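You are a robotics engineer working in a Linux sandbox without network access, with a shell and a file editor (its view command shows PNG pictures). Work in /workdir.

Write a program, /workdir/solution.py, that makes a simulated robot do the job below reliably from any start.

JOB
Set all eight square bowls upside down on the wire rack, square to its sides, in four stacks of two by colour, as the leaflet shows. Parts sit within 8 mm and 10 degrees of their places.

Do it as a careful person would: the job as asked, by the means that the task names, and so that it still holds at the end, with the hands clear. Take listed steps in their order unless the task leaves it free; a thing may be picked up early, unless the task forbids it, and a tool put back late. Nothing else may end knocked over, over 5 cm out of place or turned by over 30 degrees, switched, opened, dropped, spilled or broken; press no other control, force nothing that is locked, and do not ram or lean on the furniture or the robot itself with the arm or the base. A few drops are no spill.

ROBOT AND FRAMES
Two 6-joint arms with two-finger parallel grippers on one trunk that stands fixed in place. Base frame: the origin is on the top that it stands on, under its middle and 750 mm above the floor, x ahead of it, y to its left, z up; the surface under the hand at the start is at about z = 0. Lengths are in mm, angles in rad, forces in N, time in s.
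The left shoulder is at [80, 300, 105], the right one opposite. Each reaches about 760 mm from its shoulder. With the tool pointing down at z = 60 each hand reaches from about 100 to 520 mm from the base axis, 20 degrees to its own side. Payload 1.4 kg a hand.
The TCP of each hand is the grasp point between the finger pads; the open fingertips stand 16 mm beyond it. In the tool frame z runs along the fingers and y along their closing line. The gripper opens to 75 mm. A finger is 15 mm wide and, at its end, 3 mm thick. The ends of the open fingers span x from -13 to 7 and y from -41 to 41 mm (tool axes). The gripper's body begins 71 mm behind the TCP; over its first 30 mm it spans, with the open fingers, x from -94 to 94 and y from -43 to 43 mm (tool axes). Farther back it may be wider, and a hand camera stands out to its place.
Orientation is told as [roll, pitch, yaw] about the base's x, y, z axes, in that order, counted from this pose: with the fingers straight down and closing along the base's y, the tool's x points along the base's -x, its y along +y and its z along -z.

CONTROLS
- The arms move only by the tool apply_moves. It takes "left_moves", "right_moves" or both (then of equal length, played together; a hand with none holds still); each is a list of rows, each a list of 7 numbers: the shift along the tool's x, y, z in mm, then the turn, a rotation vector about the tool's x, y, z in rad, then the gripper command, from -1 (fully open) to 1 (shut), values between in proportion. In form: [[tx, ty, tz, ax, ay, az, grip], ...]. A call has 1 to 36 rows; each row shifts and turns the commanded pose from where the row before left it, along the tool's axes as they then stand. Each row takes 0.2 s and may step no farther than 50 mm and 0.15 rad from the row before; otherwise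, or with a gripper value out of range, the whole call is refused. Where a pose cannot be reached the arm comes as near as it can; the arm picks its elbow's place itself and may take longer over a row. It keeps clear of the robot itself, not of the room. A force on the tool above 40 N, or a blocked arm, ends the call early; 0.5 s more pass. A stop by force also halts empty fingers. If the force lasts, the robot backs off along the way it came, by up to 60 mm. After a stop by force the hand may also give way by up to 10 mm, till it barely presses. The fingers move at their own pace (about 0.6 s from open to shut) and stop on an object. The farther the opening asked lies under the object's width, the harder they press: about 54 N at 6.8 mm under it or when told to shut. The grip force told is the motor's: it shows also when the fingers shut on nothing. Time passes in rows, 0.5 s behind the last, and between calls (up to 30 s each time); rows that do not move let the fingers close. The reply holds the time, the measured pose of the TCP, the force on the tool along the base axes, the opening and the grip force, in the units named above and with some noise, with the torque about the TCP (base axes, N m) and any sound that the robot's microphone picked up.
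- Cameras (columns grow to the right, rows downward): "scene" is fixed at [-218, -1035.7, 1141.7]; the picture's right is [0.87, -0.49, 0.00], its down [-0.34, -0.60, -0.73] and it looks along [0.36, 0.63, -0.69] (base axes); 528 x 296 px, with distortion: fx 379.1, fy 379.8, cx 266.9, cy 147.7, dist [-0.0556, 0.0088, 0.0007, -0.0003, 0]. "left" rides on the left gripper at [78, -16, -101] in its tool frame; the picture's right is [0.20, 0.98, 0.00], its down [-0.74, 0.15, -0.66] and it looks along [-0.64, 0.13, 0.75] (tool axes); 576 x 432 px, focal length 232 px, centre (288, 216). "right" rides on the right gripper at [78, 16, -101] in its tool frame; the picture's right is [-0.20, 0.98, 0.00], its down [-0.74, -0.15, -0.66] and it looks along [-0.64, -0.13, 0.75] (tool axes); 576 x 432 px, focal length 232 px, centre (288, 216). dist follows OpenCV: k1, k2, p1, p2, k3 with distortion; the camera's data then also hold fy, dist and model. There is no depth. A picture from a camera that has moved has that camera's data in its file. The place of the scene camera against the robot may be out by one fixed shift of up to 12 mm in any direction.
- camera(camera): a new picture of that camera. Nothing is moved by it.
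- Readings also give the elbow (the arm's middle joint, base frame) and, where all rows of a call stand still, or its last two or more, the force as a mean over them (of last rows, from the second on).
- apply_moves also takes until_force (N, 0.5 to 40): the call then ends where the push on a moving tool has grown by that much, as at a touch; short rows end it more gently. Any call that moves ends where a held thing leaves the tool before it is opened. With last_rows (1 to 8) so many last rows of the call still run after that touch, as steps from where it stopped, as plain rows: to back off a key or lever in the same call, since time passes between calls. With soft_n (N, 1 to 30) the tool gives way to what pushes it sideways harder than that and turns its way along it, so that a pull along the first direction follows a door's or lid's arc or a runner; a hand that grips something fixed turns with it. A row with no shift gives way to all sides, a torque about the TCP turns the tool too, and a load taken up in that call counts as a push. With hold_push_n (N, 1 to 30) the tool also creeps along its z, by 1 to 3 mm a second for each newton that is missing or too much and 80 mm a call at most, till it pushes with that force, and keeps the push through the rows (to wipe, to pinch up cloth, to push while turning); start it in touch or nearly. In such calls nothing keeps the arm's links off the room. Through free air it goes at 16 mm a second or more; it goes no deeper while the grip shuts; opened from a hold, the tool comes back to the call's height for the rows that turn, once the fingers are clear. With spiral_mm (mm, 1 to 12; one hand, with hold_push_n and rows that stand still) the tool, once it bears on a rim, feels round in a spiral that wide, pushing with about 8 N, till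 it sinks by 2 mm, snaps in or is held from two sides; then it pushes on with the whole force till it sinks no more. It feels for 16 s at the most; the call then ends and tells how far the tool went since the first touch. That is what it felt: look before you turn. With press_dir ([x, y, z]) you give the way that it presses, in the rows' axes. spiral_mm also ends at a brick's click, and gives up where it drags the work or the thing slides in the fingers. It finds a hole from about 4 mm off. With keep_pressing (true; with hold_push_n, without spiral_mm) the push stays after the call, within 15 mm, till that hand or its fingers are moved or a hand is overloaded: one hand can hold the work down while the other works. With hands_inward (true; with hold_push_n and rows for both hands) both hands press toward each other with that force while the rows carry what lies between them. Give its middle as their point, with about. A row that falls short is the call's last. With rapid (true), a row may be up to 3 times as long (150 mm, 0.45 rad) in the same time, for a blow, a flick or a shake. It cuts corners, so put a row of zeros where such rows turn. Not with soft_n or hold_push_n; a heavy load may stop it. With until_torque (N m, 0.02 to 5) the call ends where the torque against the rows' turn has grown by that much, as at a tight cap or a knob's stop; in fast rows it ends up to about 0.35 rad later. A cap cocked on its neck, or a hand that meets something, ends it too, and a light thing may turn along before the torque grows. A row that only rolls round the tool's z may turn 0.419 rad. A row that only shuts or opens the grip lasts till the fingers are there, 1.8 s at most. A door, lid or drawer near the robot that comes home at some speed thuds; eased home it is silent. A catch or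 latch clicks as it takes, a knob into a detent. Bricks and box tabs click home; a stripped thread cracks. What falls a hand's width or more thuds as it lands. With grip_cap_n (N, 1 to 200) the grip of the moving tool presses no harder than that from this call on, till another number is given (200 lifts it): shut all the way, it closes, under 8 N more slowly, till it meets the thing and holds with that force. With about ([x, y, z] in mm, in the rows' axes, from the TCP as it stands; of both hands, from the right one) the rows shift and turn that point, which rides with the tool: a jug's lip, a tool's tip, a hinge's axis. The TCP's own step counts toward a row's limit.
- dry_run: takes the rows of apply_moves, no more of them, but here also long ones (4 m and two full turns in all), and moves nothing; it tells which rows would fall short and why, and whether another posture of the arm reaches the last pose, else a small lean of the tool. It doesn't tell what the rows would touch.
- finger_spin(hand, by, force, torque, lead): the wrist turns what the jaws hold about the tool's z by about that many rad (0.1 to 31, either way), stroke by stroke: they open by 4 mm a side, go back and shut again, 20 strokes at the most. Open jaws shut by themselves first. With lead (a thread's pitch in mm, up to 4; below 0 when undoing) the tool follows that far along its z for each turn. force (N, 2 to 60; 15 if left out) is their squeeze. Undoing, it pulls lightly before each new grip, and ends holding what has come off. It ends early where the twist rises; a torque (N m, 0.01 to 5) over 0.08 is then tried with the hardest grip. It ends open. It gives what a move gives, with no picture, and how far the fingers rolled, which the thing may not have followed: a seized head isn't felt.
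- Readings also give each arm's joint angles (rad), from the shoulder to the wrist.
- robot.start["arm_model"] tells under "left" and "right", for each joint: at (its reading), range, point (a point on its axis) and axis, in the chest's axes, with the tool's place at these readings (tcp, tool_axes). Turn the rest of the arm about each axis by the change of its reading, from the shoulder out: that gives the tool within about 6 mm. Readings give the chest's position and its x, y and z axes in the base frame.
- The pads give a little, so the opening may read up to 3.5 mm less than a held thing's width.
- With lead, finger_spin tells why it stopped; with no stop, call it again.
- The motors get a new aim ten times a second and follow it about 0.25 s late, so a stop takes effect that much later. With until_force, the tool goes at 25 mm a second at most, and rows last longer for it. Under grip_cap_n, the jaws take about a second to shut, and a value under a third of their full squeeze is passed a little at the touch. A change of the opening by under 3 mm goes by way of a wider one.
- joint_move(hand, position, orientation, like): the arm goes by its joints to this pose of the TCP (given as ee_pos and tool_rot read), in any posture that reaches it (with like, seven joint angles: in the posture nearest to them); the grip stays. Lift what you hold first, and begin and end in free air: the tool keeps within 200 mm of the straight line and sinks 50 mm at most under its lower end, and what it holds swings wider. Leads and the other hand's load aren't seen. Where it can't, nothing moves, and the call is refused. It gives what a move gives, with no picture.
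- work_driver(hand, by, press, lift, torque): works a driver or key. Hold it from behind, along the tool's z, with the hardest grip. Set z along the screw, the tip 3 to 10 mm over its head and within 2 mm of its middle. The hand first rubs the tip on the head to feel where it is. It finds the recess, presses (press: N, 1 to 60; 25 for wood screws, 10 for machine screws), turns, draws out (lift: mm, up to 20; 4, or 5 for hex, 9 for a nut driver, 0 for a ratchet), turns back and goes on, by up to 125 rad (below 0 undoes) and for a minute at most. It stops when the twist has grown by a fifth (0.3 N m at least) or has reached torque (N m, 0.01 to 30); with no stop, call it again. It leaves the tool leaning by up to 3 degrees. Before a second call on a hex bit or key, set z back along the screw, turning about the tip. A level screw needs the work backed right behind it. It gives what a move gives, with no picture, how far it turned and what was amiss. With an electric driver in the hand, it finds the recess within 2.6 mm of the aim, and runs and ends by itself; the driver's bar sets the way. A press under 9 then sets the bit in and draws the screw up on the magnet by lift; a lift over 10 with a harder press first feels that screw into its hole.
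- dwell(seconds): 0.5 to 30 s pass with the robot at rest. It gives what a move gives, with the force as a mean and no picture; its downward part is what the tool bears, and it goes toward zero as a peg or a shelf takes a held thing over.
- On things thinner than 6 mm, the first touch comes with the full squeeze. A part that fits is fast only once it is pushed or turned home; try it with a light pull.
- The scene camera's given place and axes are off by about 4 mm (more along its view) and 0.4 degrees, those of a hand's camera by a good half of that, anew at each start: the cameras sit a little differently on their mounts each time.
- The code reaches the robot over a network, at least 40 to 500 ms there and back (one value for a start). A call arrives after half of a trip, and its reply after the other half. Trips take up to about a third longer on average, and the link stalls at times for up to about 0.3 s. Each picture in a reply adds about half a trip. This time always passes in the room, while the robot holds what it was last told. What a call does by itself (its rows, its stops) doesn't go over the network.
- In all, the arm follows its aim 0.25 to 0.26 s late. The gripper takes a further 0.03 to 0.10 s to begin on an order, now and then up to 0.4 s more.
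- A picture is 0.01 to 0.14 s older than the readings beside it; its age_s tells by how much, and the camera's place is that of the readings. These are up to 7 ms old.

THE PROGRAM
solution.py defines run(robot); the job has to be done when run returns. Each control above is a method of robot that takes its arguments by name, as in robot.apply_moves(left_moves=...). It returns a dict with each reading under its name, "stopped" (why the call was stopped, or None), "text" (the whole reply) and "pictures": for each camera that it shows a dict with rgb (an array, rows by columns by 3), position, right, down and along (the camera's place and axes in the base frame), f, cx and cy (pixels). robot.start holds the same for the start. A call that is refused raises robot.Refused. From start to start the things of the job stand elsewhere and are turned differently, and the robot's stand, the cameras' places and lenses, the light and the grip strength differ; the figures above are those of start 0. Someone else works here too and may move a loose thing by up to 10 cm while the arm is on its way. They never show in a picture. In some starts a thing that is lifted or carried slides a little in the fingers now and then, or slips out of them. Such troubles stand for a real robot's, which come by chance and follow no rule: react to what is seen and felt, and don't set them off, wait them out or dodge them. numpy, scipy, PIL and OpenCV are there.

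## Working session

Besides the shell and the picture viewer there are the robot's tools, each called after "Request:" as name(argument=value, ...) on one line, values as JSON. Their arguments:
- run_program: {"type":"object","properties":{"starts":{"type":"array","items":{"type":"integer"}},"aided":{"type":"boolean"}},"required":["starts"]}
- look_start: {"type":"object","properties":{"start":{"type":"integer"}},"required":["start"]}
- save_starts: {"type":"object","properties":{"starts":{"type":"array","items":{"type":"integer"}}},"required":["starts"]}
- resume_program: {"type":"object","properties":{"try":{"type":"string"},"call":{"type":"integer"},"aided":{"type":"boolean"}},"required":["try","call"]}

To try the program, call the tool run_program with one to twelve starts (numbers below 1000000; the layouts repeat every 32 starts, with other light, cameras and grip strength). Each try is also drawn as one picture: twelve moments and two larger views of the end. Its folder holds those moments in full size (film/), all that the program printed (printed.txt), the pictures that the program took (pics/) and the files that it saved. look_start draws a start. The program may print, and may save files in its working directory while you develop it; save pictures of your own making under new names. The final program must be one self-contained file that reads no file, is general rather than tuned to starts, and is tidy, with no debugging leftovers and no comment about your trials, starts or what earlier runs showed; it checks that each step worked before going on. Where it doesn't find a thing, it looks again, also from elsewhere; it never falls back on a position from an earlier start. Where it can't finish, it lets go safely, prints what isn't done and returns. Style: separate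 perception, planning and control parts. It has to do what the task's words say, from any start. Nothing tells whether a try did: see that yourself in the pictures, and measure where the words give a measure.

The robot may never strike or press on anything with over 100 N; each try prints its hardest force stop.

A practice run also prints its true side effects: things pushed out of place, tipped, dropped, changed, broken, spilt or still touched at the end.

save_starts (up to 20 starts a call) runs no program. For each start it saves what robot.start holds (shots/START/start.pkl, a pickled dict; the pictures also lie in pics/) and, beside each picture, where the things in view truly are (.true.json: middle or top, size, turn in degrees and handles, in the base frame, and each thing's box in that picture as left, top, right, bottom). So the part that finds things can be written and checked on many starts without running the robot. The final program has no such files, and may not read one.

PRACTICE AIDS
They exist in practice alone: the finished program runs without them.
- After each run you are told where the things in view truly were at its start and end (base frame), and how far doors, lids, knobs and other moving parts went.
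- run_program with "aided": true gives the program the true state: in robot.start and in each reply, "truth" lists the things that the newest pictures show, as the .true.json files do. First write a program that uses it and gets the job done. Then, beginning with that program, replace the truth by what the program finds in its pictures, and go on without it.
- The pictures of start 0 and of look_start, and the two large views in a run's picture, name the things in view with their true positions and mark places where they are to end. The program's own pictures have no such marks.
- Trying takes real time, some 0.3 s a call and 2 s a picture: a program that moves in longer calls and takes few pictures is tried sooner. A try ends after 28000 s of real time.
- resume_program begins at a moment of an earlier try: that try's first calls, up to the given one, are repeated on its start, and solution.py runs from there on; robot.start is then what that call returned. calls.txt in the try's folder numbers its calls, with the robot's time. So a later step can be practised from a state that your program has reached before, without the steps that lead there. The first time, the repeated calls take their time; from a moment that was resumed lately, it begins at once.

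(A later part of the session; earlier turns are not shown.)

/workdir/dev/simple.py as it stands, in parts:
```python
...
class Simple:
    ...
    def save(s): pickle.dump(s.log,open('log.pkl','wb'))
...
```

Request:
run_program(starts=[2016,2050,2083,2116,2149,2183,2217,2250,2284,2318,2351,2389])

```text
start 2016: the program ran to its end; ended at 662 s after 387 calls; force stops 0; side effects: none; picture: runs/041_start2016/film.png
truly, at the start (base frame, mm): square bowl middle [244.0, 202.0, 22.0], turned -108.0 degrees; square bowl middle [445.0, -471.0, 22.0], turned 103.0 degrees; square bowl middle [205.0, 362.0, 22.0], turned -33.0 degrees; square bowl middle [437.0, -304.0, 22.0], turned -163.0 degrees; square bowl middle [383.0, 194.0, 22.0], turned -87.0 degrees; square bowl middle [298.0, -298.0, 22.0], turned -50.0 degrees; square bowl middle [447.0, 382.0, 22.0], turned -51.0 degrees; square bowl middle [305.0, -456.0, 22.0], turned -166.0 degrees; bowl leaflet middle [618.0, -416.0, 133.0], turned -90.0 degrees; wire rack middle [383.0, -38.0, 86.0], turned -90.0 degrees
truly, at the end (base frame, mm): square bowl middle [336.0, 24.0, 181.0], turned 179.0 degrees; square bowl middle [336.0, 24.0, 171.0], turned 179.0 degrees; square bowl middle [431.0, 29.0, 181.0], turned 92.0 degrees; square bowl middle [431.0, 29.0, 171.0], turned 2.0 degrees; square bowl middle [334.0, -91.0, 171.0], turned -89.0 degrees; square bowl middle [334.0, -91.0, 181.0], turned -179.0 degrees; square bowl middle [431.0, -92.0, 171.0], turned -89.0 degrees; square bowl middle [431.0, -92.0, 181.0], turned -179.0 degrees; wire rack middle [383.0, -38.0, 86.0], turned -90.0 degrees; bowl leaflet middle [618.0, -416.0, 133.0], turned -90.0 degrees
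all eight bowls are in their places

start 2050: the program ran to its end; ended at 800 s after 409 calls; force stops 0; side effects: none; picture: runs/041_start2050/film.png
truly, at the start (base frame, mm): square bowl middle [278.0, 195.0, 22.0], turned 0.0 degrees; square bowl middle [432.0, -515.0, 22.0], turned -25.0 degrees; square bowl middle [233.0, 390.0, 22.0], turned -98.0 degrees; square bowl middle [437.0, -296.0, 22.0], turned -158.0 degrees; square bowl middle [467.0, 225.0, 22.0], turned -77.0 degrees; square bowl middle [244.0, -321.0, 22.0], turned 135.0 degrees; square bowl middle [445.0, 414.0, 22.0], turned -92.0 degrees; square bowl middle [246.0, -480.0, 22.0], turned 53.0 degrees; bowl leaflet middle [617.0, -431.0, 133.0], turned -91.0 degrees; wire rack middle [383.0, -38.0, 86.0], turned -90.0 degrees
truly, at the end (base frame, mm): square bowl middle [335.0, 25.0, 181.0], turned 90.0 degrees; square bowl middle [335.0, 25.0, 171.0], turned 0.0 degrees; square bowl middle [432.0, 26.0, 182.0], turned -91.0 degrees; square bowl middle [432.0, 26.0, 171.0], turned -1.0 degrees; square bowl middle [337.0, -94.0, 171.0], turned -90.0 degrees; square bowl middle [337.0, -94.0, 181.0], turned 0.0 degrees; square bowl middle [431.0, -91.0, 171.0], turned 0.0 degrees; square bowl middle [431.0, -92.0, 182.0], turned -90.0 degrees; wire rack middle [383.0, -38.0, 86.0], turned -90.0 degrees; bowl leaflet middle [617.0, -431.0, 133.0], turned -91.0 degrees
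all eight bowls are in their places

start 2083: the program ran to its end; ended at 857 s after 506 calls; force stops 0; side effects: none; picture: runs/041_start2083/film.png
truly, at the start (base frame, mm): square bowl middle [291.0, 226.0, 22.0], turned -66.0 degrees; square bowl middle [427.0, -412.0, 22.0], turned 176.0 degrees; square bowl middle [285.0, 358.0, 22.0], turned -97.0 degrees; square bowl middle [406.0, -285.0, 22.0], turned 98.0 degrees; square bowl middle [553.0, 216.0, 22.0], turned -128.0 degrees; square bowl middle [221.0, -328.0, 22.0], turned 37.0 degrees; square bowl middle [466.0, 503.0, 22.0], turned -1.0 degrees; square bowl middle [269.0, -539.0, 22.0], turned 37.0 degrees; wire rack middle [383.0, -38.0, 86.0], turned -90.0 degrees; bowl leaflet middle [616.0, -468.0, 133.0], turned -91.0 degrees
truly, at the end (base frame, mm): square bowl middle [338.0, 22.0, 181.0], turned 180.0 degrees; square bowl middle [338.0, 22.0, 171.0], turned 90.0 degrees; square bowl middle [431.0, 28.0, 181.0], turned -91.0 degrees; square bowl middle [431.0, 28.0, 171.0], turned -1.0 degrees; square bowl middle [334.0, -91.0, 171.0], turned 90.0 degrees; square bowl middle [334.0, -91.0, 181.0], turned 90.0 degrees; square bowl middle [433.0, -94.0, 171.0], turned -90.0 degrees; square bowl middle [433.0, -94.0, 181.0], turned 0.0 degrees; wire rack middle [383.0, -38.0, 86.0], turned -90.0 degrees; bowl leaflet middle [616.0, -468.0, 133.0], turned -91.0 degrees
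stopped in row 1 (right hand): the held thing left the tool; the commanded pose is now the measured one
stopped in row 1 (right hand): the held thing left the tool; the commanded pose is now the measured one
the blue bowl has slipped from the right hand
stopped in row 3 (right hand): the held thing left the tool; the commanded pose is now the measured one
all eight bowls are in their places

start 2116: the program ran to its end; ended at 826 s after 409 calls; force stops 0; side effects: none; picture: runs/041_start2116/film.png
truly, at the start (base frame, mm): square bowl middle [255.0, 307.0, 22.0], turned 115.0 degrees; square bowl middle [395.0, -386.0, 22.0], turned -127.0 degrees; square bowl middle [427.0, -182.0, 22.0], turned -85.0 degrees; square bowl middle [498.0, 367.0, 22.0], turned -168.0 degrees; square bowl middle [294.0, -225.0, 22.0], turned 161.0 degrees; square bowl middle [469.0, 578.0, 22.0], turned -50.0 degrees; square bowl middle [231.0, -398.0, 22.0], turned 85.0 degrees; bowl leaflet middle [608.0, -346.0, 133.0], turned -85.0 degrees; wire rack middle [383.0, 62.0, 86.0], turned -90.0 degrees
truly, at the end (base frame, mm): square bowl middle [335.0, 127.0, 181.0], turned 1.0 degrees; square bowl middle [335.0, 127.0, 171.0], turned -179.0 degrees; square bowl middle [433.0, 125.0, 181.0], turned 89.0 degrees; square bowl middle [433.0, 125.0, 171.0], turned -91.0 degrees; square bowl middle [337.0, 9.0, 171.0], turned 90.0 degrees; square bowl middle [337.0, 9.0, 181.0], turned 90.0 degrees; square bowl middle [431.0, 6.0, 171.0], turned 90.0 degrees; square bowl middle [430.0, 6.0, 181.0], turned 0.0 degrees; wire rack middle [383.0, 62.0, 86.0], turned -90.0 degrees; bowl leaflet middle [608.0, -346.0, 133.0], turned -85.0 degrees
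the blue bowl is not seen where it was
all eight bowls are in their places

start 2149: the program ran to its end; ended at 907 s after 450 calls; force stops 0; side effects: none; picture: runs/041_start2149/film.png
truly, at the start (base frame, mm): square bowl middle [240.0, 219.0, 22.0], turned -100.0 degrees; square bowl middle [395.0, -529.0, 22.0], turned 119.0 degrees; square bowl middle [243.0, 387.0, 22.0], turned 117.0 degrees; square bowl middle [400.0, -364.0, 22.0], turned -44.0 degrees; square bowl middle [457.0, 263.0, 22.0], turned -11.0 degrees; square bowl middle [233.0, -319.0, 22.0], turned -147.0 degrees; square bowl middle [481.0, 419.0, 22.0], turned -23.0 degrees; square bowl middle [263.0, -480.0, 22.0], turned -90.0 degrees; bowl leaflet middle [618.0, -416.0, 133.0], turned -90.0 degrees; wire rack middle [383.0, -38.0, 86.0], turned -90.0 degrees
truly, at the end (base frame, mm): square bowl middle [333.0, 23.0, 181.0], turned 177.0 degrees; square bowl middle [333.0, 23.0, 171.0], turned 177.0 degrees; square bowl middle [433.0, 26.0, 181.0], turned 179.0 degrees; square bowl middle [433.0, 26.0, 171.0], turned 89.0 degrees; square bowl middle [336.0, -91.0, 171.0], turned 179.0 degrees; square bowl middle [336.0, -91.0, 181.0], turned -1.0 degrees; square bowl middle [432.0, -92.0, 171.0], turned -90.0 degrees; square bowl middle [432.0, -92.0, 181.0], turned 0.0 degrees; wire rack middle [383.0, -38.0, 86.0], turned -90.0 degrees; bowl leaflet middle [618.0, -416.0, 133.0], turned -90.0 degrees
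the blue bowl is not seen where it was
all eight bowls are in their places

start 2183: the program ran to its end; ended at 884 s after 442 calls; force stops 0; side effects: none; picture: runs/041_start2183/film.png
truly, at the start (base frame, mm): square bowl middle [303.0, 206.0, 22.0], turned -71.0 degrees; square bowl middle [432.0, -472.0, 22.0], turned -89.0 degrees; square bowl middle [361.0, 472.0, 22.0], turned 106.0 degrees; square bowl middle [405.0, -284.0, 22.0], turned 13.0 degrees; square bowl middle [571.0, 215.0, 22.0], turned -70.0 degrees; square bowl middle [256.0, -278.0, 22.0], turned -113.0 degrees; square bowl middle [519.0, 428.0, 22.0], turned -49.0 degrees; square bowl middle [231.0, -456.0, 22.0], turned -176.0 degrees; bowl leaflet middle [618.0, -402.0, 133.0], turned -89.0 degrees; wire rack middle [383.0, -38.0, 86.0], turned -90.0 degrees
truly, at the end (base frame, mm): square bowl middle [335.0, 26.0, 181.0], turned 180.0 degrees; square bowl middle [335.0, 26.0, 171.0], turned 90.0 degrees; square bowl middle [433.0, 25.0, 181.0], turned -177.0 degrees; square bowl middle [433.0, 25.0, 171.0], turned -177.0 degrees; square bowl middle [335.0, -91.0, 171.0], turned -1.0 degrees; square bowl middle [335.0, -91.0, 181.0], turned -1.0 degrees; square bowl middle [431.0, -91.0, 171.0], turned -91.0 degrees; square bowl middle [431.0, -91.0, 181.0], turned 89.0 degrees; wire rack middle [383.0, -38.0, 86.0], turned -90.0 degrees; bowl leaflet middle [618.0, -402.0, 133.0], turned -89.0 degrees
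the pink bowl has slid in the fingers
all eight bowls are in their places

start 2217: the program ran to its end; ended at 758 s after 416 calls; force stops 0; side effects: none; picture: runs/041_start2217/film.png
truly, at the start (base frame, mm): square bowl middle [231.0, 223.0, 22.0], turned -140.0 degrees; square bowl middle [390.0, -504.0, 22.0], turned -89.0 degrees; square bowl middle [225.0, 392.0, 22.0], turned 27.0 degrees; square bowl middle [395.0, -289.0, 22.0], turned -8.0 degrees; square bowl middle [506.0, 251.0, 22.0], turned 168.0 degrees; square bowl middle [263.0, -316.0, 22.0], turned 168.0 degrees; square bowl middle [370.0, 353.0, 22.0], turned 169.0 degrees; square bowl middle [217.0, -518.0, 22.0], turned -117.0 degrees; bowl leaflet middle [613.0, -428.0, 133.0], turned -89.0 degrees; wire rack middle [383.0, -38.0, 86.0], turned -90.0 degrees
truly, at the end (base frame, mm): square bowl middle [334.0, 26.0, 181.0], turned -91.0 degrees; square bowl middle [334.0, 26.0, 171.0], turned 89.0 degrees; square bowl middle [432.0, 21.0, 181.0], turned 90.0 degrees; square bowl middle [432.0, 21.0, 171.0], turned -180.0 degrees; square bowl middle [334.0, -92.0, 171.0], turned 90.0 degrees; square bowl middle [334.0, -92.0, 181.0], turned 180.0 degrees; square bowl middle [433.0, -91.0, 171.0], turned 88.0 degrees; square bowl middle [433.0, -91.0, 181.0], turned 88.0 degrees; wire rack middle [383.0, -38.0, 86.0], turned -90.0 degrees; bowl leaflet middle [613.0, -428.0, 133.0], turned -89.0 degrees
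all eight bowls are in their places

start 2250: the program ran to its end; ended at 873 s after 429 calls; force stops 0; side effects: none; picture: runs/041_start2250/film.png
truly, at the start (base frame, mm): square bowl middle [237.0, 217.0, 22.0], turned -112.0 degrees; square bowl middle [425.0, -536.0, 22.0], turned -166.0 degrees; square bowl middle [318.0, 422.0, 22.0], turned 83.0 degrees; square bowl middle [411.0, -304.0, 22.0], turned -86.0 degrees; square bowl middle [466.0, 225.0, 22.0], turned 119.0 degrees; square bowl middle [264.0, -278.0, 22.0], turned -171.0 degrees; square bowl middle [489.0, 400.0, 22.0], turned 104.0 degrees; square bowl middle [258.0, -498.0, 22.0], turned -151.0 degrees; bowl leaflet middle [613.0, -342.0, 133.0], turned -87.0 degrees; wire rack middle [383.0, -38.0, 86.0], turned -90.0 degrees
truly, at the end (base frame, mm): square bowl middle [334.0, 26.0, 181.0], turned 179.0 degrees; square bowl middle [334.0, 26.0, 171.0], turned -91.0 degrees; square bowl middle [432.0, 26.0, 181.0], turned -180.0 degrees; square bowl middle [432.0, 26.0, 171.0], turned -180.0 degrees; square bowl middle [336.0, -91.0, 171.0], turned 179.0 degrees; square bowl middle [336.0, -91.0, 181.0], turned -91.0 degrees; square bowl middle [430.0, -93.0, 171.0], turned -178.0 degrees; square bowl middle [430.0, -93.0, 181.0], turned 92.0 degrees; wire rack middle [383.0, -38.0, 86.0], turned -90.0 degrees; bowl leaflet middle [613.0, -342.0, 133.0], turned -87.0 degrees
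the green bowl is not seen where it was
all eight bowls are in their places

start 2284: the program ran to its end; ended at 779 s after 398 calls; force stops 0; side effects: none; picture: runs/041_start2284/film.png
truly, at the start (base frame, mm): square bowl middle [277.0, 228.0, 22.0], turned -72.0 degrees; square bowl middle [394.0, -457.0, 22.0], turned -98.0 degrees; square bowl middle [221.0, 420.0, 22.0], turned -30.0 degrees; square bowl middle [421.0, -294.0, 22.0], turned -91.0 degrees; square bowl middle [470.0, 313.0, 22.0], turned 85.0 degrees; square bowl middle [231.0, -290.0, 22.0], turned -67.0 degrees; square bowl middle [471.0, 500.0, 22.0], turned -96.0 degrees; square bowl middle [235.0, -482.0, 22.0], turned 180.0 degrees; bowl leaflet middle [611.0, -434.0, 133.0], turned -91.0 degrees; wire rack middle [383.0, -38.0, 86.0], turned -90.0 degrees
truly, at the end (base frame, mm): square bowl middle [335.0, 26.0, 181.0], turned -180.0 degrees; square bowl middle [335.0, 26.0, 171.0], turned 90.0 degrees; square bowl middle [433.0, 25.0, 181.0], turned 89.0 degrees; square bowl middle [433.0, 25.0, 171.0], turned 179.0 degrees; square bowl middle [334.0, -93.0, 171.0], turned -90.0 degrees; square bowl middle [334.0, -93.0, 181.0], turned -180.0 degrees; square bowl middle [432.0, -92.0, 171.0], turned -1.0 degrees; square bowl middle [432.0, -92.0, 181.0], turned 89.0 degrees; wire rack middle [383.0, -38.0, 86.0], turned -90.0 degrees; bowl leaflet middle [611.0, -434.0, 133.0], turned -91.0 degrees
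all eight bowls are in their places

start 2318: the program ran to its end; ended at 1216 s after 781 calls; force stops 0; side effects: none; picture: runs/041_start2318/film.png
truly, at the start (base frame, mm): square bowl middle [283.0, 194.0, 22.0], turned -89.0 degrees; square bowl middle [398.0, -431.0, 22.0], turned -121.0 degrees; square bowl middle [333.0, 322.0, 22.0], turned 3.0 degrees; square bowl middle [375.0, -289.0, 22.0], turned -71.0 degrees; square bowl middle [479.0, 218.0, 22.0], turned -118.0 degrees; square bowl middle [228.0, -363.0, 22.0], turned -144.0 degrees; square bowl middle [420.0, 461.0, 22.0], turned -37.0 degrees; square bowl middle [240.0, -503.0, 22.0], turned 94.0 degrees; bowl leaflet middle [615.0, -405.0, 133.0], turned -91.0 degrees; wire rack middle [383.0, -38.0, 86.0], turned -90.0 degrees
truly, at the end (base frame, mm): square bowl middle [335.0, 24.0, 181.0], turned -180.0 degrees; square bowl middle [335.0, 24.0, 171.0], turned 90.0 degrees; square bowl middle [433.0, 25.0, 181.0], turned -89.0 degrees; square bowl middle [433.0, 25.0, 171.0], turned -89.0 degrees; square bowl middle [335.0, -92.0, 171.0], turned -90.0 degrees; square bowl middle [335.0, -92.0, 181.0], turned -180.0 degrees; square bowl middle [432.0, -94.0, 171.0], turned -90.0 degrees; square bowl middle [432.0, -94.0, 181.0], turned -180.0 degrees; wire rack middle [384.0, -38.0, 86.0], turned -90.0 degrees; bowl leaflet middle [615.0, -405.0, 133.0], turned -91.0 degrees
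stopped in row 1 (right hand): the held thing left the tool; the commanded pose is now the measured one
stopped in row 1 (right hand): the held thing left the tool; the commanded pose is now the measured one
stopped in row 1 (right hand): the held thing left the tool; the commanded pose is now the measured one
stopped in row 1 (right hand): the held thing left the tool; the commanded pose is now the measured one
the yellow bowl has slid in the fingers
the yellow bowl has slid in the fingers
the pink bowl has slid in the fingers
the pink bowl has slipped from the left hand
stopped in row 14 (left hand): the held thing left the tool; the commanded pose is now the measured one
stopped in row 1 (right hand): the held thing left the tool; the commanded pose is now the measured one
the green bowl lies elsewhere than planned
stopped in row 1 (right hand): the held thing left the tool; the commanded pose is now the measured one
stopped in row 1 (left hand): the held thing left the tool; the commanded pose is now the measured one
all eight bowls are in their places

start 2351: the program ran to its end; ended at 814 s after 399 calls; force stops 0; side effects: none; picture: runs/041_start2351/film.png
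truly, at the start (base frame, mm): square bowl middle [369.0, 288.0, 22.0], turned -156.0 degrees; square bowl middle [430.0, -423.0, 22.0], turned 132.0 degrees; square bowl middle [263.0, 434.0, 22.0], turned -147.0 degrees; square bowl middle [424.0, -243.0, 22.0], turned -99.0 degrees; square bowl middle [510.0, 265.0, 22.0], turned 117.0 degrees; square bowl middle [250.0, -329.0, 22.0], turned -141.0 degrees; square bowl middle [415.0, 420.0, 22.0], turned 0.0 degrees; square bowl middle [235.0, -477.0, 22.0], turned -79.0 degrees; bowl leaflet middle [618.0, -366.0, 133.0], turned -90.0 degrees; wire rack middle [383.0, 12.0, 86.0], turned -90.0 degrees
truly, at the end (base frame, mm): square bowl middle [336.0, 75.0, 181.0], turned -1.0 degrees; square bowl middle [336.0, 75.0, 171.0], turned 179.0 degrees; square bowl middle [432.0, 75.0, 181.0], turned 88.0 degrees; square bowl middle [432.0, 75.0, 171.0], turned 178.0 degrees; square bowl middle [335.0, -42.0, 171.0], turned 90.0 degrees; square bowl middle [335.0, -42.0, 181.0], turned 180.0 degrees; square bowl middle [433.0, -42.0, 171.0], turned 180.0 degrees; square bowl middle [433.0, -41.0, 182.0], turned 0.0 degrees; bowl leaflet middle [618.0, -366.0, 133.0], turned -90.0 degrees; wire rack middle [384.0, 12.0, 86.0], turned -90.0 degrees
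all eight bowls are in their places

start 2389: the program ran to its end; ended at 750 s after 436 calls; force stops 0; side effects: none; picture: runs/041_start2389/film.png
truly, at the start (base frame, mm): square bowl middle [308.0, 222.0, 22.0], turned -9.0 degrees; square bowl middle [417.0, -485.0, 22.0], turned -39.0 degrees; square bowl middle [310.0, 404.0, 22.0], turned -6.0 degrees; square bowl middle [429.0, -327.0, 22.0], turned -80.0 degrees; square bowl middle [491.0, 233.0, 22.0], turned -60.0 degrees; square bowl middle [279.0, -323.0, 22.0], turned 162.0 degrees; square bowl middle [477.0, 455.0, 22.0], turned 153.0 degrees; square bowl middle [232.0, -500.0, 22.0], turned -89.0 degrees; bowl leaflet middle [615.0, -400.0, 133.0], turned -90.0 degrees; wire rack middle [383.0, -38.0, 86.0], turned -90.0 degrees
truly, at the end (base frame, mm): square bowl middle [336.0, 26.0, 181.0], turned 89.0 degrees; square bowl middle [336.0, 26.0, 171.0], turned -1.0 degrees; square bowl middle [433.0, 25.0, 181.0], turned -89.0 degrees; square bowl middle [433.0, 25.0, 171.0], turned -89.0 degrees; square bowl middle [335.0, -92.0, 171.0], turned -1.0 degrees; square bowl middle [335.0, -92.0, 181.0], turned 89.0 degrees; square bowl middle [433.0, -93.0, 171.0], turned 89.0 degrees; square bowl middle [433.0, -93.0, 181.0], turned 89.0 degrees; wire rack middle [383.0, -38.0, 86.0], turned -90.0 degrees; bowl leaflet middle [615.0, -400.0, 133.0], turned -90.0 degrees
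the green bowl has slid in the fingers
all eight bowls are in their places
```

```bash
cd /workdir && cp solution.py old/solution_v9.py && rm -rf old/src_v9 && cp -r src old/src_v9; ls runs/041_start2318 | head; grep -c . runs/041_start2318/calls.txt
```

```text
calls.txt
film
film.png
pics
printed.txt
solution.py
781
```

View /workdir/runs/041_start2318/film.png

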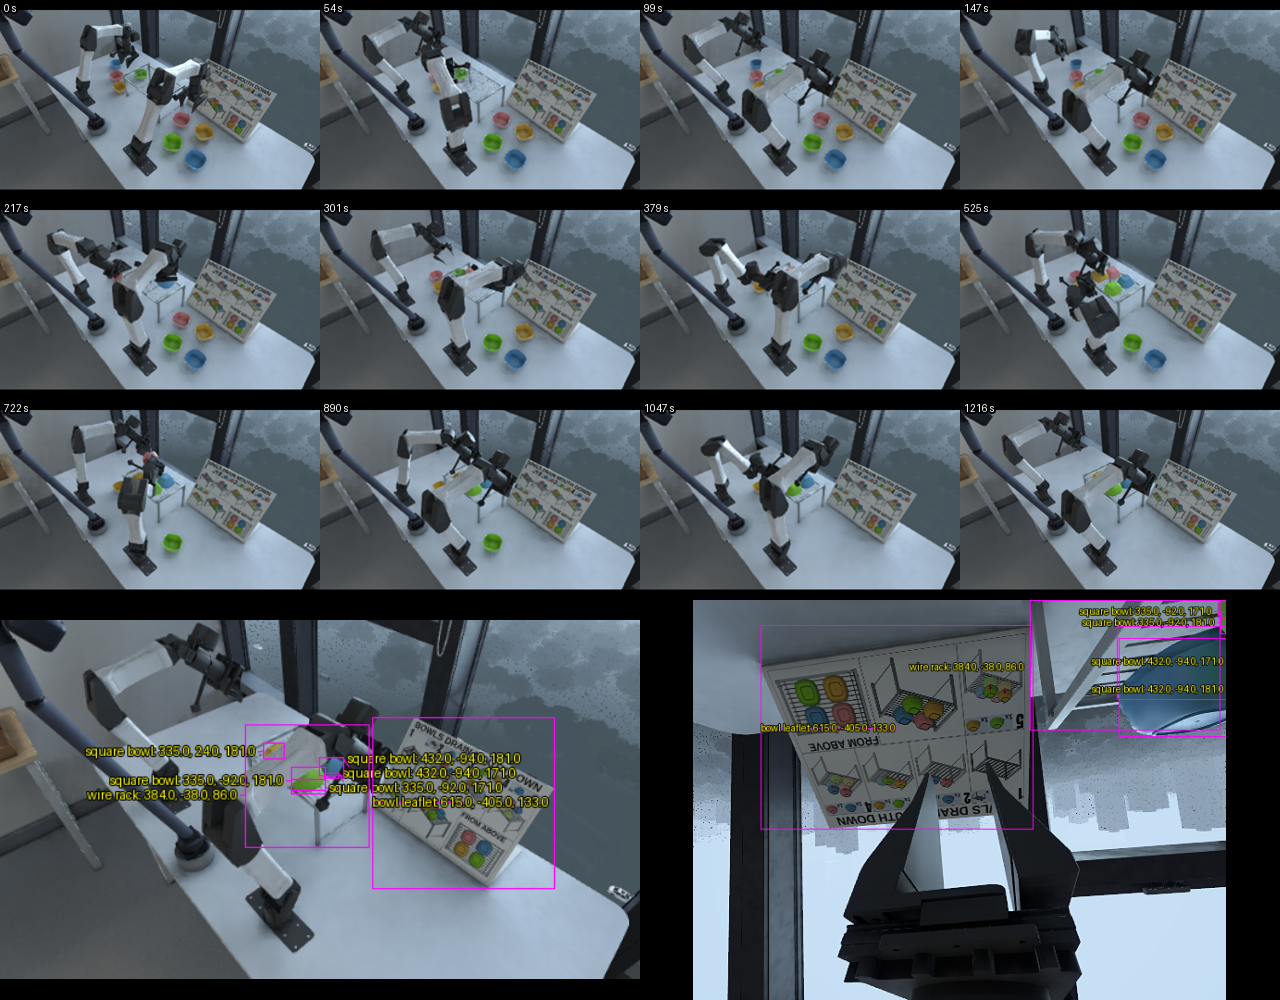

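```bash
cd /workdir && wc -l src/*.py && cat src/b1_things.py && cat src/g2_job.py
```

```text
    91 src/a_geometry.py
    69 src/b1_things.py
   133 src/b2_robot.py
   133 src/c1_view.py
    38 src/c2_fingers.py
    87 src/c3_bowls.py
   108 src/c4_rack.py
   148 src/c5_world.py
   354 src/c6_world.py
   117 src/e1_space.py
   372 src/e2_plans.py
   147 src/g1_arm.py
   396 src/g2_job.py
  2193 total
# ----------------------------------------------------------------------------
# The things of the job
# ----------------------------------------------------------------------------

# The shades of each colour as chroma; blue turns teal in the light that a green bowl throws on it.
COLOURS = {"pink": [(0.42, 0.01)], "yellow": [(0.49, 0.38)], "green": [(-0.02, 0.68)],
           "blue": [(-0.45, -0.2), (-0.4, 0.04)]}
BOWL_HEIGHT = 44.0
NESTING = 10.0
# Height over the foot, half width and squareness of the outer wall.
BOWL_PROFILE = np.array([(-0.3, 25, 5.2), (2, 26.6, 4.6), (3.5, 29.7, 4.4), (6, 33.0, 4.15), (9, 35.6, 3.8),
                         (13, 38.2, 3.45), (18, 40.5, 3.1), (25, 42.8, 3.0), (34, 45.1, 2.95), (42.4, 46.8, 2.82)])
UPSIDE_DOWN = turn(x=np.pi)
QUARTERS = turn(z=np.arange(4) * np.pi / 2)

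# The rack's frame lies on the table under its middle, with y along the wires.
RACK_BARS = np.array([
    (-105.5, 155.4, 160.2, 105.5, 166.6, 171), (-105.5, -163.4, 160.2, 105.5, -152.2, 171),
    (96.2, -152.4, 145.2, 103.8, 155.6, 152.6), (-104, -152.4, 144.9, -96.6, 155.6, 152.1),
    (94.8, 154.6, 5, 105.5, 165.6, 160), (94.5, -163.7, 5, 105.5, -152.6, 160),
    (-105.5, 154.6, 5, -95, 165.9, 160), (-105.5, -163.7, 5, -94.8, -152.6, 160)]).reshape(-1, 2, 3)
RACK_HALF = np.array([105.5, 165.0])
WIRE_PITCH, WIRE_RADIUS, WIRE_HEIGHT = 16.57, 1.4, 148.0
RACK_WIRES = np.array([((x, -143, WIRE_HEIGHT), (x, 153, WIRE_HEIGHT)) for x in 78.8 - WIRE_PITCH * np.arange(11)]
                      + [((-95, y, 145.3), (95, y, 145.3)) for y in (138.6, -43.1, -132.3)])
DECK = WIRE_HEIGHT + WIRE_RADIUS

# The leaflet: where the stacks stand on the rack, and the order of colours and layers.
STACKS = {"blue": (48, -55), "pink": (48, 63), "green": (-48, -55), "yellow": (-48, 63)}
ORDER = [(colour, layer) for layer in (0, 1) for colour in STACKS]


def bowl_shape(count=64):
    """Points all over a bowl's outer wall. Its frame lies in its middle, with z toward its mouth."""
    angles = np.arange(count) * 2 * np.pi / count
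    height, half, power = BOWL_PROFILE.T[..., None]
    radius = half / (np.abs(np.cos(angles)) ** power + np.abs(np.sin(angles)) ** power) ** (1 / power)
    points = np.stack([radius * np.cos(angles), radius * np.sin(angles), height + 0 * angles - BOWL_HEIGHT / 2], -1)
    return points.reshape(-1, 3)


BOWL_SHAPE = bowl_shape()
PAIR_SHAPE = np.vstack([BOWL_SHAPE, BOWL_SHAPE[-64:] + (0, 0, NESTING)])


def resting(x, y, support, yaw, mouth_up):
    """The pose of a bowl that lies flat at that height."""
    return shift(x, y, support + BOWL_HEIGHT / 2) @ turn(z=yaw) @ (np.eye(4) if mouth_up else UPSIDE_DOWN)


def alike(pose, model):
    """Of a bowl's four like poses, the one nearest to a model."""
    poses = pose @ QUARTERS
    return poses[np.argmin(apart(model, poses)[1])]


def bowl_distance(points, pose):
    """About how far points are from a bowl, taken as solid."""
    x, y, z = np.moveaxis(carry(inverse(pose), points), -1, 0)
    out = np.cbrt(np.abs(x * x * x) + np.abs(y * y * y)) - np.clip(42 + 0.35 * z, 33, 48)
    up = np.abs(z) - BOWL_HEIGHT / 2
    return np.hypot(np.maximum(out, 0), np.maximum(up, 0)) + np.minimum(np.maximum(out, up), 0)


def rack_distance(points, pose):
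    """How far points are from the rack, with the room under its deck taken as solid."""
    points = np.abs(carry(inverse(pose), points))
    return np.minimum(box_distance(points, (-999, -999, -999), (*RACK_HALF, RACK_BARS[2, 1, 2])),
                      box_distance(points, RACK_BARS[0, 0] * [1, 1, 0] - [0, 3, 0], RACK_BARS[0, 1]))
class Job:
    """Does the job step by step, each chosen from what is known of the world at that moment."""

    MOST_STEPS, MOST_SEARCH_LOOKS = 200, 160

    def __init__(self, robot):
        self.robot = robot
        self.world = World(robot.start)
        self.planner = Planner(self.world)
        self.drive = Drive(robot, self.world)
        self.limbs = list(self.world.limbs.values())
        self.grasps, self.ways_out = {}, {}
        self.search_from = [limb.tool[:3, 3] for limb in self.limbs]
        self.search_looks, self.inspected = 0, False

    def way_out(self, limb):
        """What is left of the straight way by which a hand leaves a tight place."""
        way = self.ways_out[limb]
        passed = len(way) > 1 and apart(limb.tool, way[-1])[0] < apart(way[0], way[-1])[0]
        return way[1:] if passed else way

    def back_out(self, limb):
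        way = self.way_out(limb)
        del self.ways_out[limb]
        self.drive.glide(limb, *way)

    def travel(self, limb, joints):
        """Takes an arm to a posture, first out of any tight place that it is in."""
        if limb in self.ways_out:
            leaving = straight(limb, *self.way_out(limb))
            route = self.planner.route(limb, leaving[-1], joints)
            del self.ways_out[limb]
            paces = np.repeat([1.5 * SLOW, BRISK], [len(leaving), len(route)])
            self.drive.follow(limb, np.vstack([leaving, route]), paces)
        elif np.abs(joints - limb.joints).max() > 0.03:
            self.drive.follow(limb, self.planner.route(limb, limb.joints, joints))

    def come_near(self, limb, pose, grasp):
        """Goes to where the last, straight stretch to a bowl's pose begins."""
        self.travel(limb, limb.model.joints(pose @ grasp.at(FAR)))
        self.ways_out[limb] = list(pose @ grasp.at([NEAR, FAR]))

    def make_room(self, limb, tools=None):
        """Folds the other arm away, clear of these poses of the tool."""
        other = self.world.other(limb)
        postures = limb.joints if tools is None else np.vstack([limb.joints, limb.model.joints(tools)])
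        self.travel(other, self.planner.rest(other, postures))

    def view(self, limb):
        return HandView(self.robot.camera(camera=limb.name)["pictures"][limb.name], limb, self.world.other(limb))

    def look(self, limb, bowl=None):
        """Takes a picture, and tells whether a bowl was found in it."""
        return bowl in self.world.sight_bowls(self.view(limb), bowl)

    def watch(self, limb, unlike=(), clear_of=None):
        """Finds the rack, from another place if the first does not show it, and gives the bowls that were seen."""
        unlike = list(unlike)
        for _ in range(4):
            self.travel(limb, self.planner.rack_viewpoint(limb, unlike, clear_of))
            view = self.view(limb)
            if self.world.sight_rack(view) or self.world.sight_rack(view, widely=True):
                return self.world.sight_bowls(view)
            unlike.append(limb.joints)
        raise Setback("the rack is not to be seen")

    def calibrate(self):
        """Lets each hand see the rack in several postures."""
        for limb in self.limbs:
            self.drive.follow(limb, RESTS[limb.name][:1])
        for limb in self.limbs:
            postures = []
            self.make_room(limb)
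            for _ in range(4):
                self.watch(limb, unlike=postures)
                postures.append(limb.joints)

    def inspect(self):
        """Looks at the rack with each hand in turn until every stack has been seen; forgets bowls that never show."""
        world, seen, postures = self.world, [], []
        for limb in 3 * sorted(self.limbs, key=lambda limb: -limb.tool[0, 3]):
            seen += self.watch(limb, unlike=postures * (len(postures) > 1))
            postures.append(limb.joints)
            unseen = [bowl for bowl in world.uncovered() if world.on_rack(bowl) and bowl not in seen]
            if len(postures) > 1 and not unseen and not world.doubtful():
                break
        for bowl in unseen:
            world.forget(bowl)
        self.inspected = not unseen

    def search(self):
        """Looks the table over, from where the missing bowls are likeliest outward."""
        world, postures = self.world, []
        for _ in range(2):
            spots = self.planner.spots_to_search(self.search_from)
            while len(spots) and world.missing() and self.search_looks < self.MOST_SEARCH_LOOKS:
                limb = world.limbs["left" if spots[0, 1] > 0 else "right"]
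                self.make_room(limb)
                try:
                    self.travel(limb, self.planner.viewpoint(limb, spots[0], 340, 1.05, postures))
                except NoWay:
                    spots = spots[1:]
                    continue
                postures.append(limb.joints)
                view = self.view(limb)
                self.search_looks += 1
                if spots[0, 2] > DECK:
                    world.sight_rack(view)
                world.sight_bowls(view)
                spots = spots[1:][~view.in_plain_sight(spots[1:])]
            world.expects_tumbles = True
        self.search_from = []

    def examine(self, bowl):
        """Looks again at a bowl that no hand can take, and gives it up if it stays so."""
        limb, postures, seen = self.world.limbs["left" if bowl.middle[1] > 0 else "right"], [], False
        self.make_room(limb)
        for _ in range(3):
            self.travel(limb, self.planner.viewpoint(limb, bowl.middle, 280, 0.9, postures))
            postures.append(limb.joints)
            seen |= self.look(limb, bowl)
            if bowl not in self.world.bowls or self.planner.picks(bowl):
                return
        if seen:
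            print(f"neither hand can take the {bowl.colour} bowl")
            bowl.given_up = True
        else:
            self.world.forget(bowl)

    def approach(self, limb, bowl, grasp):
        """Brings the open fingers round a bowl, looking twice on the way. Gives the bowl's pose."""
        pose = bowl.pose
        self.drive.grip(limb, grasp.opening)
        self.come_near(limb, pose, grasp)
        if grasp.by_base:
            self.drive.glide(limb, pose @ grasp.at(CLEAR))
        for gap, leeway in ((NEAR, 16), (0.0, 7)):
            seen = self.look(limb, bowl)
            if bowl not in self.world.bowls or not (seen or gap or len(bowl.tried) > 2):
                raise Setback(f"the {bowl.colour} bowl is not seen where it was")
            planned, pose = pose, alike(bowl.pose, pose)
            if max(apart(pose, planned)) > leeway or not self.planner.clears(limb, bowl, pose @ grasp.at([0, NEAR])):
                raise Setback(f"the {bowl.colour} bowl lies elsewhere than planned")
            self.ways_out[limb][0] = pose @ grasp.at(NEAR)
            if gap or not grasp.by_base:
                self.drive.glide(limb, pose @ grasp.at(gap))
                self.drive.settle(limb, pose @ grasp.at(gap), 2.0)
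            else:
                self.drive.press(limb, pose @ grasp.tool)
        return pose

    def grip(self, limb, bowl, grasp):
        """Closes the fingers on a bowl. A grip on the base that feels shallow has centred them, and is taken deeper."""
        pose = self.approach(limb, bowl, grasp)
        self.grasps[limb] = grasp
        self.world.views.clear()
        for tries_left in (3, 2, 1, 0) if grasp.by_base else (0,):
            self.drive.grip(limb, grasp.closing)
            firm = grasp.firm(limb.width) or not tries_left
            if grasp.by_base:
                self.drive.relax(*filter(None, (limb, bowl.holder)))
            if firm and grasp.holds(limb.width - 2.5 * grasp.by_base):
                return
            if tries_left:
                deeper = 3.5 + max(73 - limb.width, 0)
                self.drive.grip(limb, grasp.opening)
                self.drive.press(limb, shift(*deeper * pose[:3, 2]) @ limb.tool)
        raise Setback(f"the fingers found no hold on the {bowl.colour} bowl")

    def check_hold(self, limb, bowl):
        """Feels and sees how a bowl sits in the fingers, and gives the picture."""
        if not bowl.grasp.holds(limb.width):
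            raise Setback(f"the {bowl.colour} bowl has slipped")
        view = self.view(limb)
        self.world.track(view, bowl)
        return view

    def check_seat(self, limb, bowl, seat):
        """Sees that a held bowl can still go to its seat, and gives that as it is now."""
        if not self.world.rack_unchanged(self.check_hold(limb, bowl)):
            self.watch(self.world.other(limb), clear_of=limb.joints)
        planned, seat = seat, alike(self.planner.seat(bowl), seat)
        if not self.planner.is_next(bowl) or max(apart(planned, seat)) > 8:
            raise Setback("what is on the rack has shifted")
        return seat

    def take(self, bowl):
        """Takes up a bowl that lies on the table or on the rack, or shifts it if that is all it needs."""
        world, planner = self.world, self.planner
        if len(bowl.tried) > 5:
            world.forget(bowl)
            raise Setback(f"the {bowl.colour} bowl has to be found anew")
        limb, grasp = planner.pick(bowl)
        only_shift, bowl.from_rack = planner.needs_only_a_shift(bowl), world.on_rack(bowl)
        bowl.tried.append(grasp)
        self.make_room(limb, bowl.pose @ grasp.way)
        self.inspected = self.inspected and not bowl.from_rack
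        self.grip(limb, bowl, grasp)
        bowl.taken(limb, grasp)
        bowl.shifts = bowl.shifts + 1 if only_shift else 0
        if only_shift:
            self.straighten(limb, bowl)
        elif bowl.from_rack and grasp.by_base and limb is planner.placer(bowl) and planner.is_next(bowl):
            seat, way, tools = planner.hop(limb, bowl)
            self.drive.glide(limb, *tools)
            self.lower(limb, bowl, seat, way)
        else:
            self.back_out(limb)
            self.check_hold(limb, bowl)

    def straighten(self, limb, bowl):
        """Shifts a gripped bowl to its place without lifting it off, so that one nested under it goes along."""
        upper = bool(self.planner.lower_twin(bowl))
        place = alike(self.planner.aim(bowl.colour, upper), bowl.pose)
        goal = shift(z=2) @ place @ bowl.grasp.held
        self.drive.glide(limb, shift(z=max(bowl.middle[2] - place[2, 3], 0)) @ goal, goal)
        self.ways_out[limb] = list(place @ bowl.grasp.at([NEAR, FAR]))
        self.drive.settle(limb, goal, 1.5)
        self.let_go(limb, bowl, place)
        if upper:
            self.world.pair_up(bowl, True)

    def let_go(self, limb, bowl, pose):
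        """Opens the fingers on a bowl that is just above that pose. A base that sticks in them is twisted free."""
        grasp, tool, bowl.tried = bowl.grasp, limb.tool, []
        for twist in (0.25, -0.25, 0.35, -0.35):
            held, bowl.local, bowl.holder, bowl.doubt, bowl.sightings = bowl.local, pose, None, doubt(3, 4), 0
            self.drive.grip(limb, grasp.opening)
            if not grasp.by_base:
                return
            self.drive.glide(limb, self.ways_out[limb][0])
            self.drive.grip(limb, grasp.closing)
            if not grasp.holds(limb.width):
                return
            print(f"the {bowl.colour} bowl sticks in the open fingers")
            bowl.local, bowl.holder = held, limb
            self.drive.glide(limb, tool)
            self.drive.grip(limb, grasp.opening)
            self.drive.glide(limb, tool @ turn(y=twist), tool)
        raise Setback(f"the {bowl.colour} bowl does not come off")

    def set_down(self, limb, bowl):
        """Sets a held bowl on the table, for the hand that needs it."""
        pose, way = self.planner.spot(limb, bowl)
        self.make_room(limb, pose @ way.way)
        self.come_near(limb, pose, way)
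        self.world.sight_bowls(self.check_hold(limb, bowl))
        if self.planner.crowding(pose, bowl):
            raise Setback("something is in the way on the table")
        self.drive.glide(limb, *pose @ as_held(bowl, way).at([NEAR, 3.0]))
        self.let_go(limb, bowl, pose)
        self.back_out(limb)
        bowl.support = 0.0
        self.look(limb, bowl)

    def lower(self, limb, bowl, seat, way):
        """Lets a bowl that hangs above its seat down on it, and looks at the outcome."""
        self.inspected = False
        self.ways_out[limb] = list(seat @ way.at([NEAR, FAR]))
        seat, way = self.check_seat(limb, bowl, seat), as_held(bowl, way)
        if max(apart(seat @ way.at(NEAR), self.ways_out[limb][0])) > 16:
            raise Setback(f"the {bowl.colour} bowl has slid in the fingers")
        self.ways_out[limb][0] = seat @ way.at(NEAR)
        goal = seat @ shift(z=-8.0 if self.planner.stack(bowl.colour) else -5.0) @ way.tool
        self.drive.glide(limb, shift(z=14) @ goal, goal)
        self.drive.settle(limb, goal, 2.5, tries=2)
        self.let_go(limb, bowl, seat)
        self.inspect()

    def stack(self, limb, bowl):
        """Carries a bowl by its base to its seat."""
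        seat, way = self.planner.way_to_seat(limb, as_held(bowl), self.planner.seat(bowl) @ QUARTERS)
        self.make_room(limb, seat @ way.way)
        self.come_near(limb, seat, way)
        self.drive.glide(limb, seat @ way.at(CLEAR))
        self.lower(limb, bowl, seat, way)

    def present(self, limb, bowl, pose, seat):
        """Holds a pinched bowl out at a pose above its seat, after a look from higher up."""
        tool = pose @ inverse(bowl.local)
        self.make_room(limb, tool)
        self.travel(limb, limb.model.joints(shift(z=CLEAR) @ tool))
        self.check_seat(limb, bowl, seat)
        if max(apart(tool @ bowl.local, pose)) > 5:
            raise Setback(f"the {bowl.colour} bowl has slid in the fingers")
        self.ways_out[limb] = [limb.tool]
        self.drive.glide(limb, tool)
        self.drive.settle(limb, tool, 3.0)

    def hand_over(self, giver, bowl):
        """Passes a pinched bowl to the other hand. Its grip on the base is slight, so it has only a short way to go."""
        taker, pinch = self.world.other(giver), bowl.grasp
        pose, seat, grasp = self.planner.hand_over(giver, bowl)
        _, way = self.planner.way_to_seat(taker, grasp, seat[None])
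        bowl.tried.append(grasp)
        self.present(giver, bowl, pose, seat)
        self.inspected = False
        self.grip(taker, bowl, grasp)
        self.drive.grip(giver, LOOSE)
        if not grasp.holds(taker.width - 1.5):
            raise Setback(f"the grip on the base of the {bowl.colour} bowl does not bear it")
        bowl.taken(taker, grasp)
        self.ways_out = {taker: self.ways_out[taker][-1:], giver: withdrawal(giver.tool)}
        self.drive.part(giver, pinch.opening, self.ways_out[giver], taker, seat @ shift(z=-NEAR) @ grasp.held)
        del self.ways_out[giver]
        self.lower(taker, bowl, seat, way)

    def pass_on(self, bowl):
        """Takes a held bowl to its place if it can go there now, else to the table."""
        by_placer = bowl.holder is self.planner.placer(bowl)
        fit_to_go = bowl.grasp.by_base if by_placer else not bowl.grasp.by_base and bowl.grasp.firm(bowl.holder.width)
        if self.planner.is_next(bowl) and fit_to_go and len(bowl.tried) < 4:
            try:
                return (self.stack if by_placer else self.hand_over)(bowl.holder, bowl)
            except NoWay as setback:
                print(setback)
                self.recover()
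        if bowl.holder is not None and bowl in self.world.bowls:
            self.set_down(bowl.holder, bowl)

    def step(self):
        """Does what is next; tells whether there was anything."""
        world, planner = self.world, self.planner
        held = [bowl for bowl in world.bowls if bowl.holder is not None]
        self.search_from += world.lost
        world.lost = []
        if held:
            self.pass_on(held[0])
        elif not self.inspected or world.doubtful():
            self.inspect()
        elif world.missing() and self.search_from:
            self.search()
        elif all(bowl.given_up for bowl in planner.wanted()):
            return False
        elif bowl := planner.next_bowl():
            self.take(bowl)
        else:
            self.examine(next(bowl for bowl in planner.wanted() if not bowl.given_up))
        return True

    def recover(self):
        """After a setback: closes on what should be held, notes what has dropped, and leaves tight places."""
        for limb in filter(self.world.held_by, self.limbs):
            self.drive.grip(limb, self.grasps[limb].closing)
            if not self.grasps[limb].holds(limb.width):
                self.world.drop(limb)
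        for limb, grasp in self.grasps.items():
            if self.world.held_by(limb) is None:
                self.drive.grip(limb, grasp.opening)
        self.inspected = self.inspected and not self.world.lost
        for limb in sorted(self.ways_out, key=lambda limb: self.world.held_by(limb) is not None):
            self.back_out(limb)
        for limb in filter(self.world.held_by, self.limbs):
            self.check_hold(limb, self.world.held_by(limb))

    def attempt(self, action):
        """Does something and gives its result. After a setback, or a sum with no solution, recovers and gives True."""
        try:
            return action()
        except (Setback, ValueError) as setback:
            print(setback)
        for _ in range(3):
            try:
                self.recover()
                break
            except (Setback, ValueError) as setback:
                print(setback)
        return True

    def finish(self):
        """Sets down what is still held, folds both arms away and tells what is not done."""
        for limb in 3 * self.limbs:
            if bowl := self.world.held_by(limb):
                self.attempt(lambda: self.set_down(limb, bowl))
        for limb in self.limbs:
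            self.attempt(lambda: self.make_room(limb))
        undone = ORDER if self.world.rack is None else self.planner.undone()
        for colour, layer in undone:
            print(f"not done: the {('lower', 'upper')[layer]} {colour} bowl is not in its place")
        if not undone:
            print("all eight bowls are in their places")

    def run(self):
        """Calibrates on the rack, then takes step after step until none is left."""
        for _ in range(3):
            if not self.attempt(self.calibrate):
                self.inspected = True
                break
        for _ in range(self.MOST_STEPS):
            if self.world.rack is None or not self.attempt(self.step):
                break
        self.finish()


def run(robot):
    Job(robot).run()
```

```bash
cd /workdir && ls runs/041_start2318/film runs/041_start2318/pics | tail -30; ls *.png dev/*.png /tmp/*leaf* 2>/dev/null | head -30
```

```text
775_left.json
775_left.png
786_right.json
786_right.png
789_right.json
789_right.png
793_right.json
793_right.png
795_left.json
795_left.png
797_right.json
797_right.png
800_right.json
800_right.png
803_right.json
803_right.png
807_right.json
807_right.png
809_right.json
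809_right.png
816_left.json
816_left.png
818_left.json
818_left.png
824_left.json
824_left.png
832_left.json
832_left.png
834_right.json
834_right.png
```

```bash
cd /workdir && ls runs/041_start2318/film && python - <<'E'
from PIL import Image
import glob
fs=sorted(glob.glob('runs/041_start2318/pics/*right.png'))
im=Image.open(fs[-1]); print(fs[-1],im.size)
im=im.rotate(180).resize((1440,1080),Image.LANCZOS); im.save('/tmp/leaf.png')
E
```

```text
00_0s.png
01_54s.png
02_99s.png
03_147s.png
04_217s.png
05_301s.png
06_379s.png
07_525s.png
08_722s.png
09_890s.png
10_1047s.png
11_1216s.png
runs/041_start2318/pics/834_right.png (576, 432)
```

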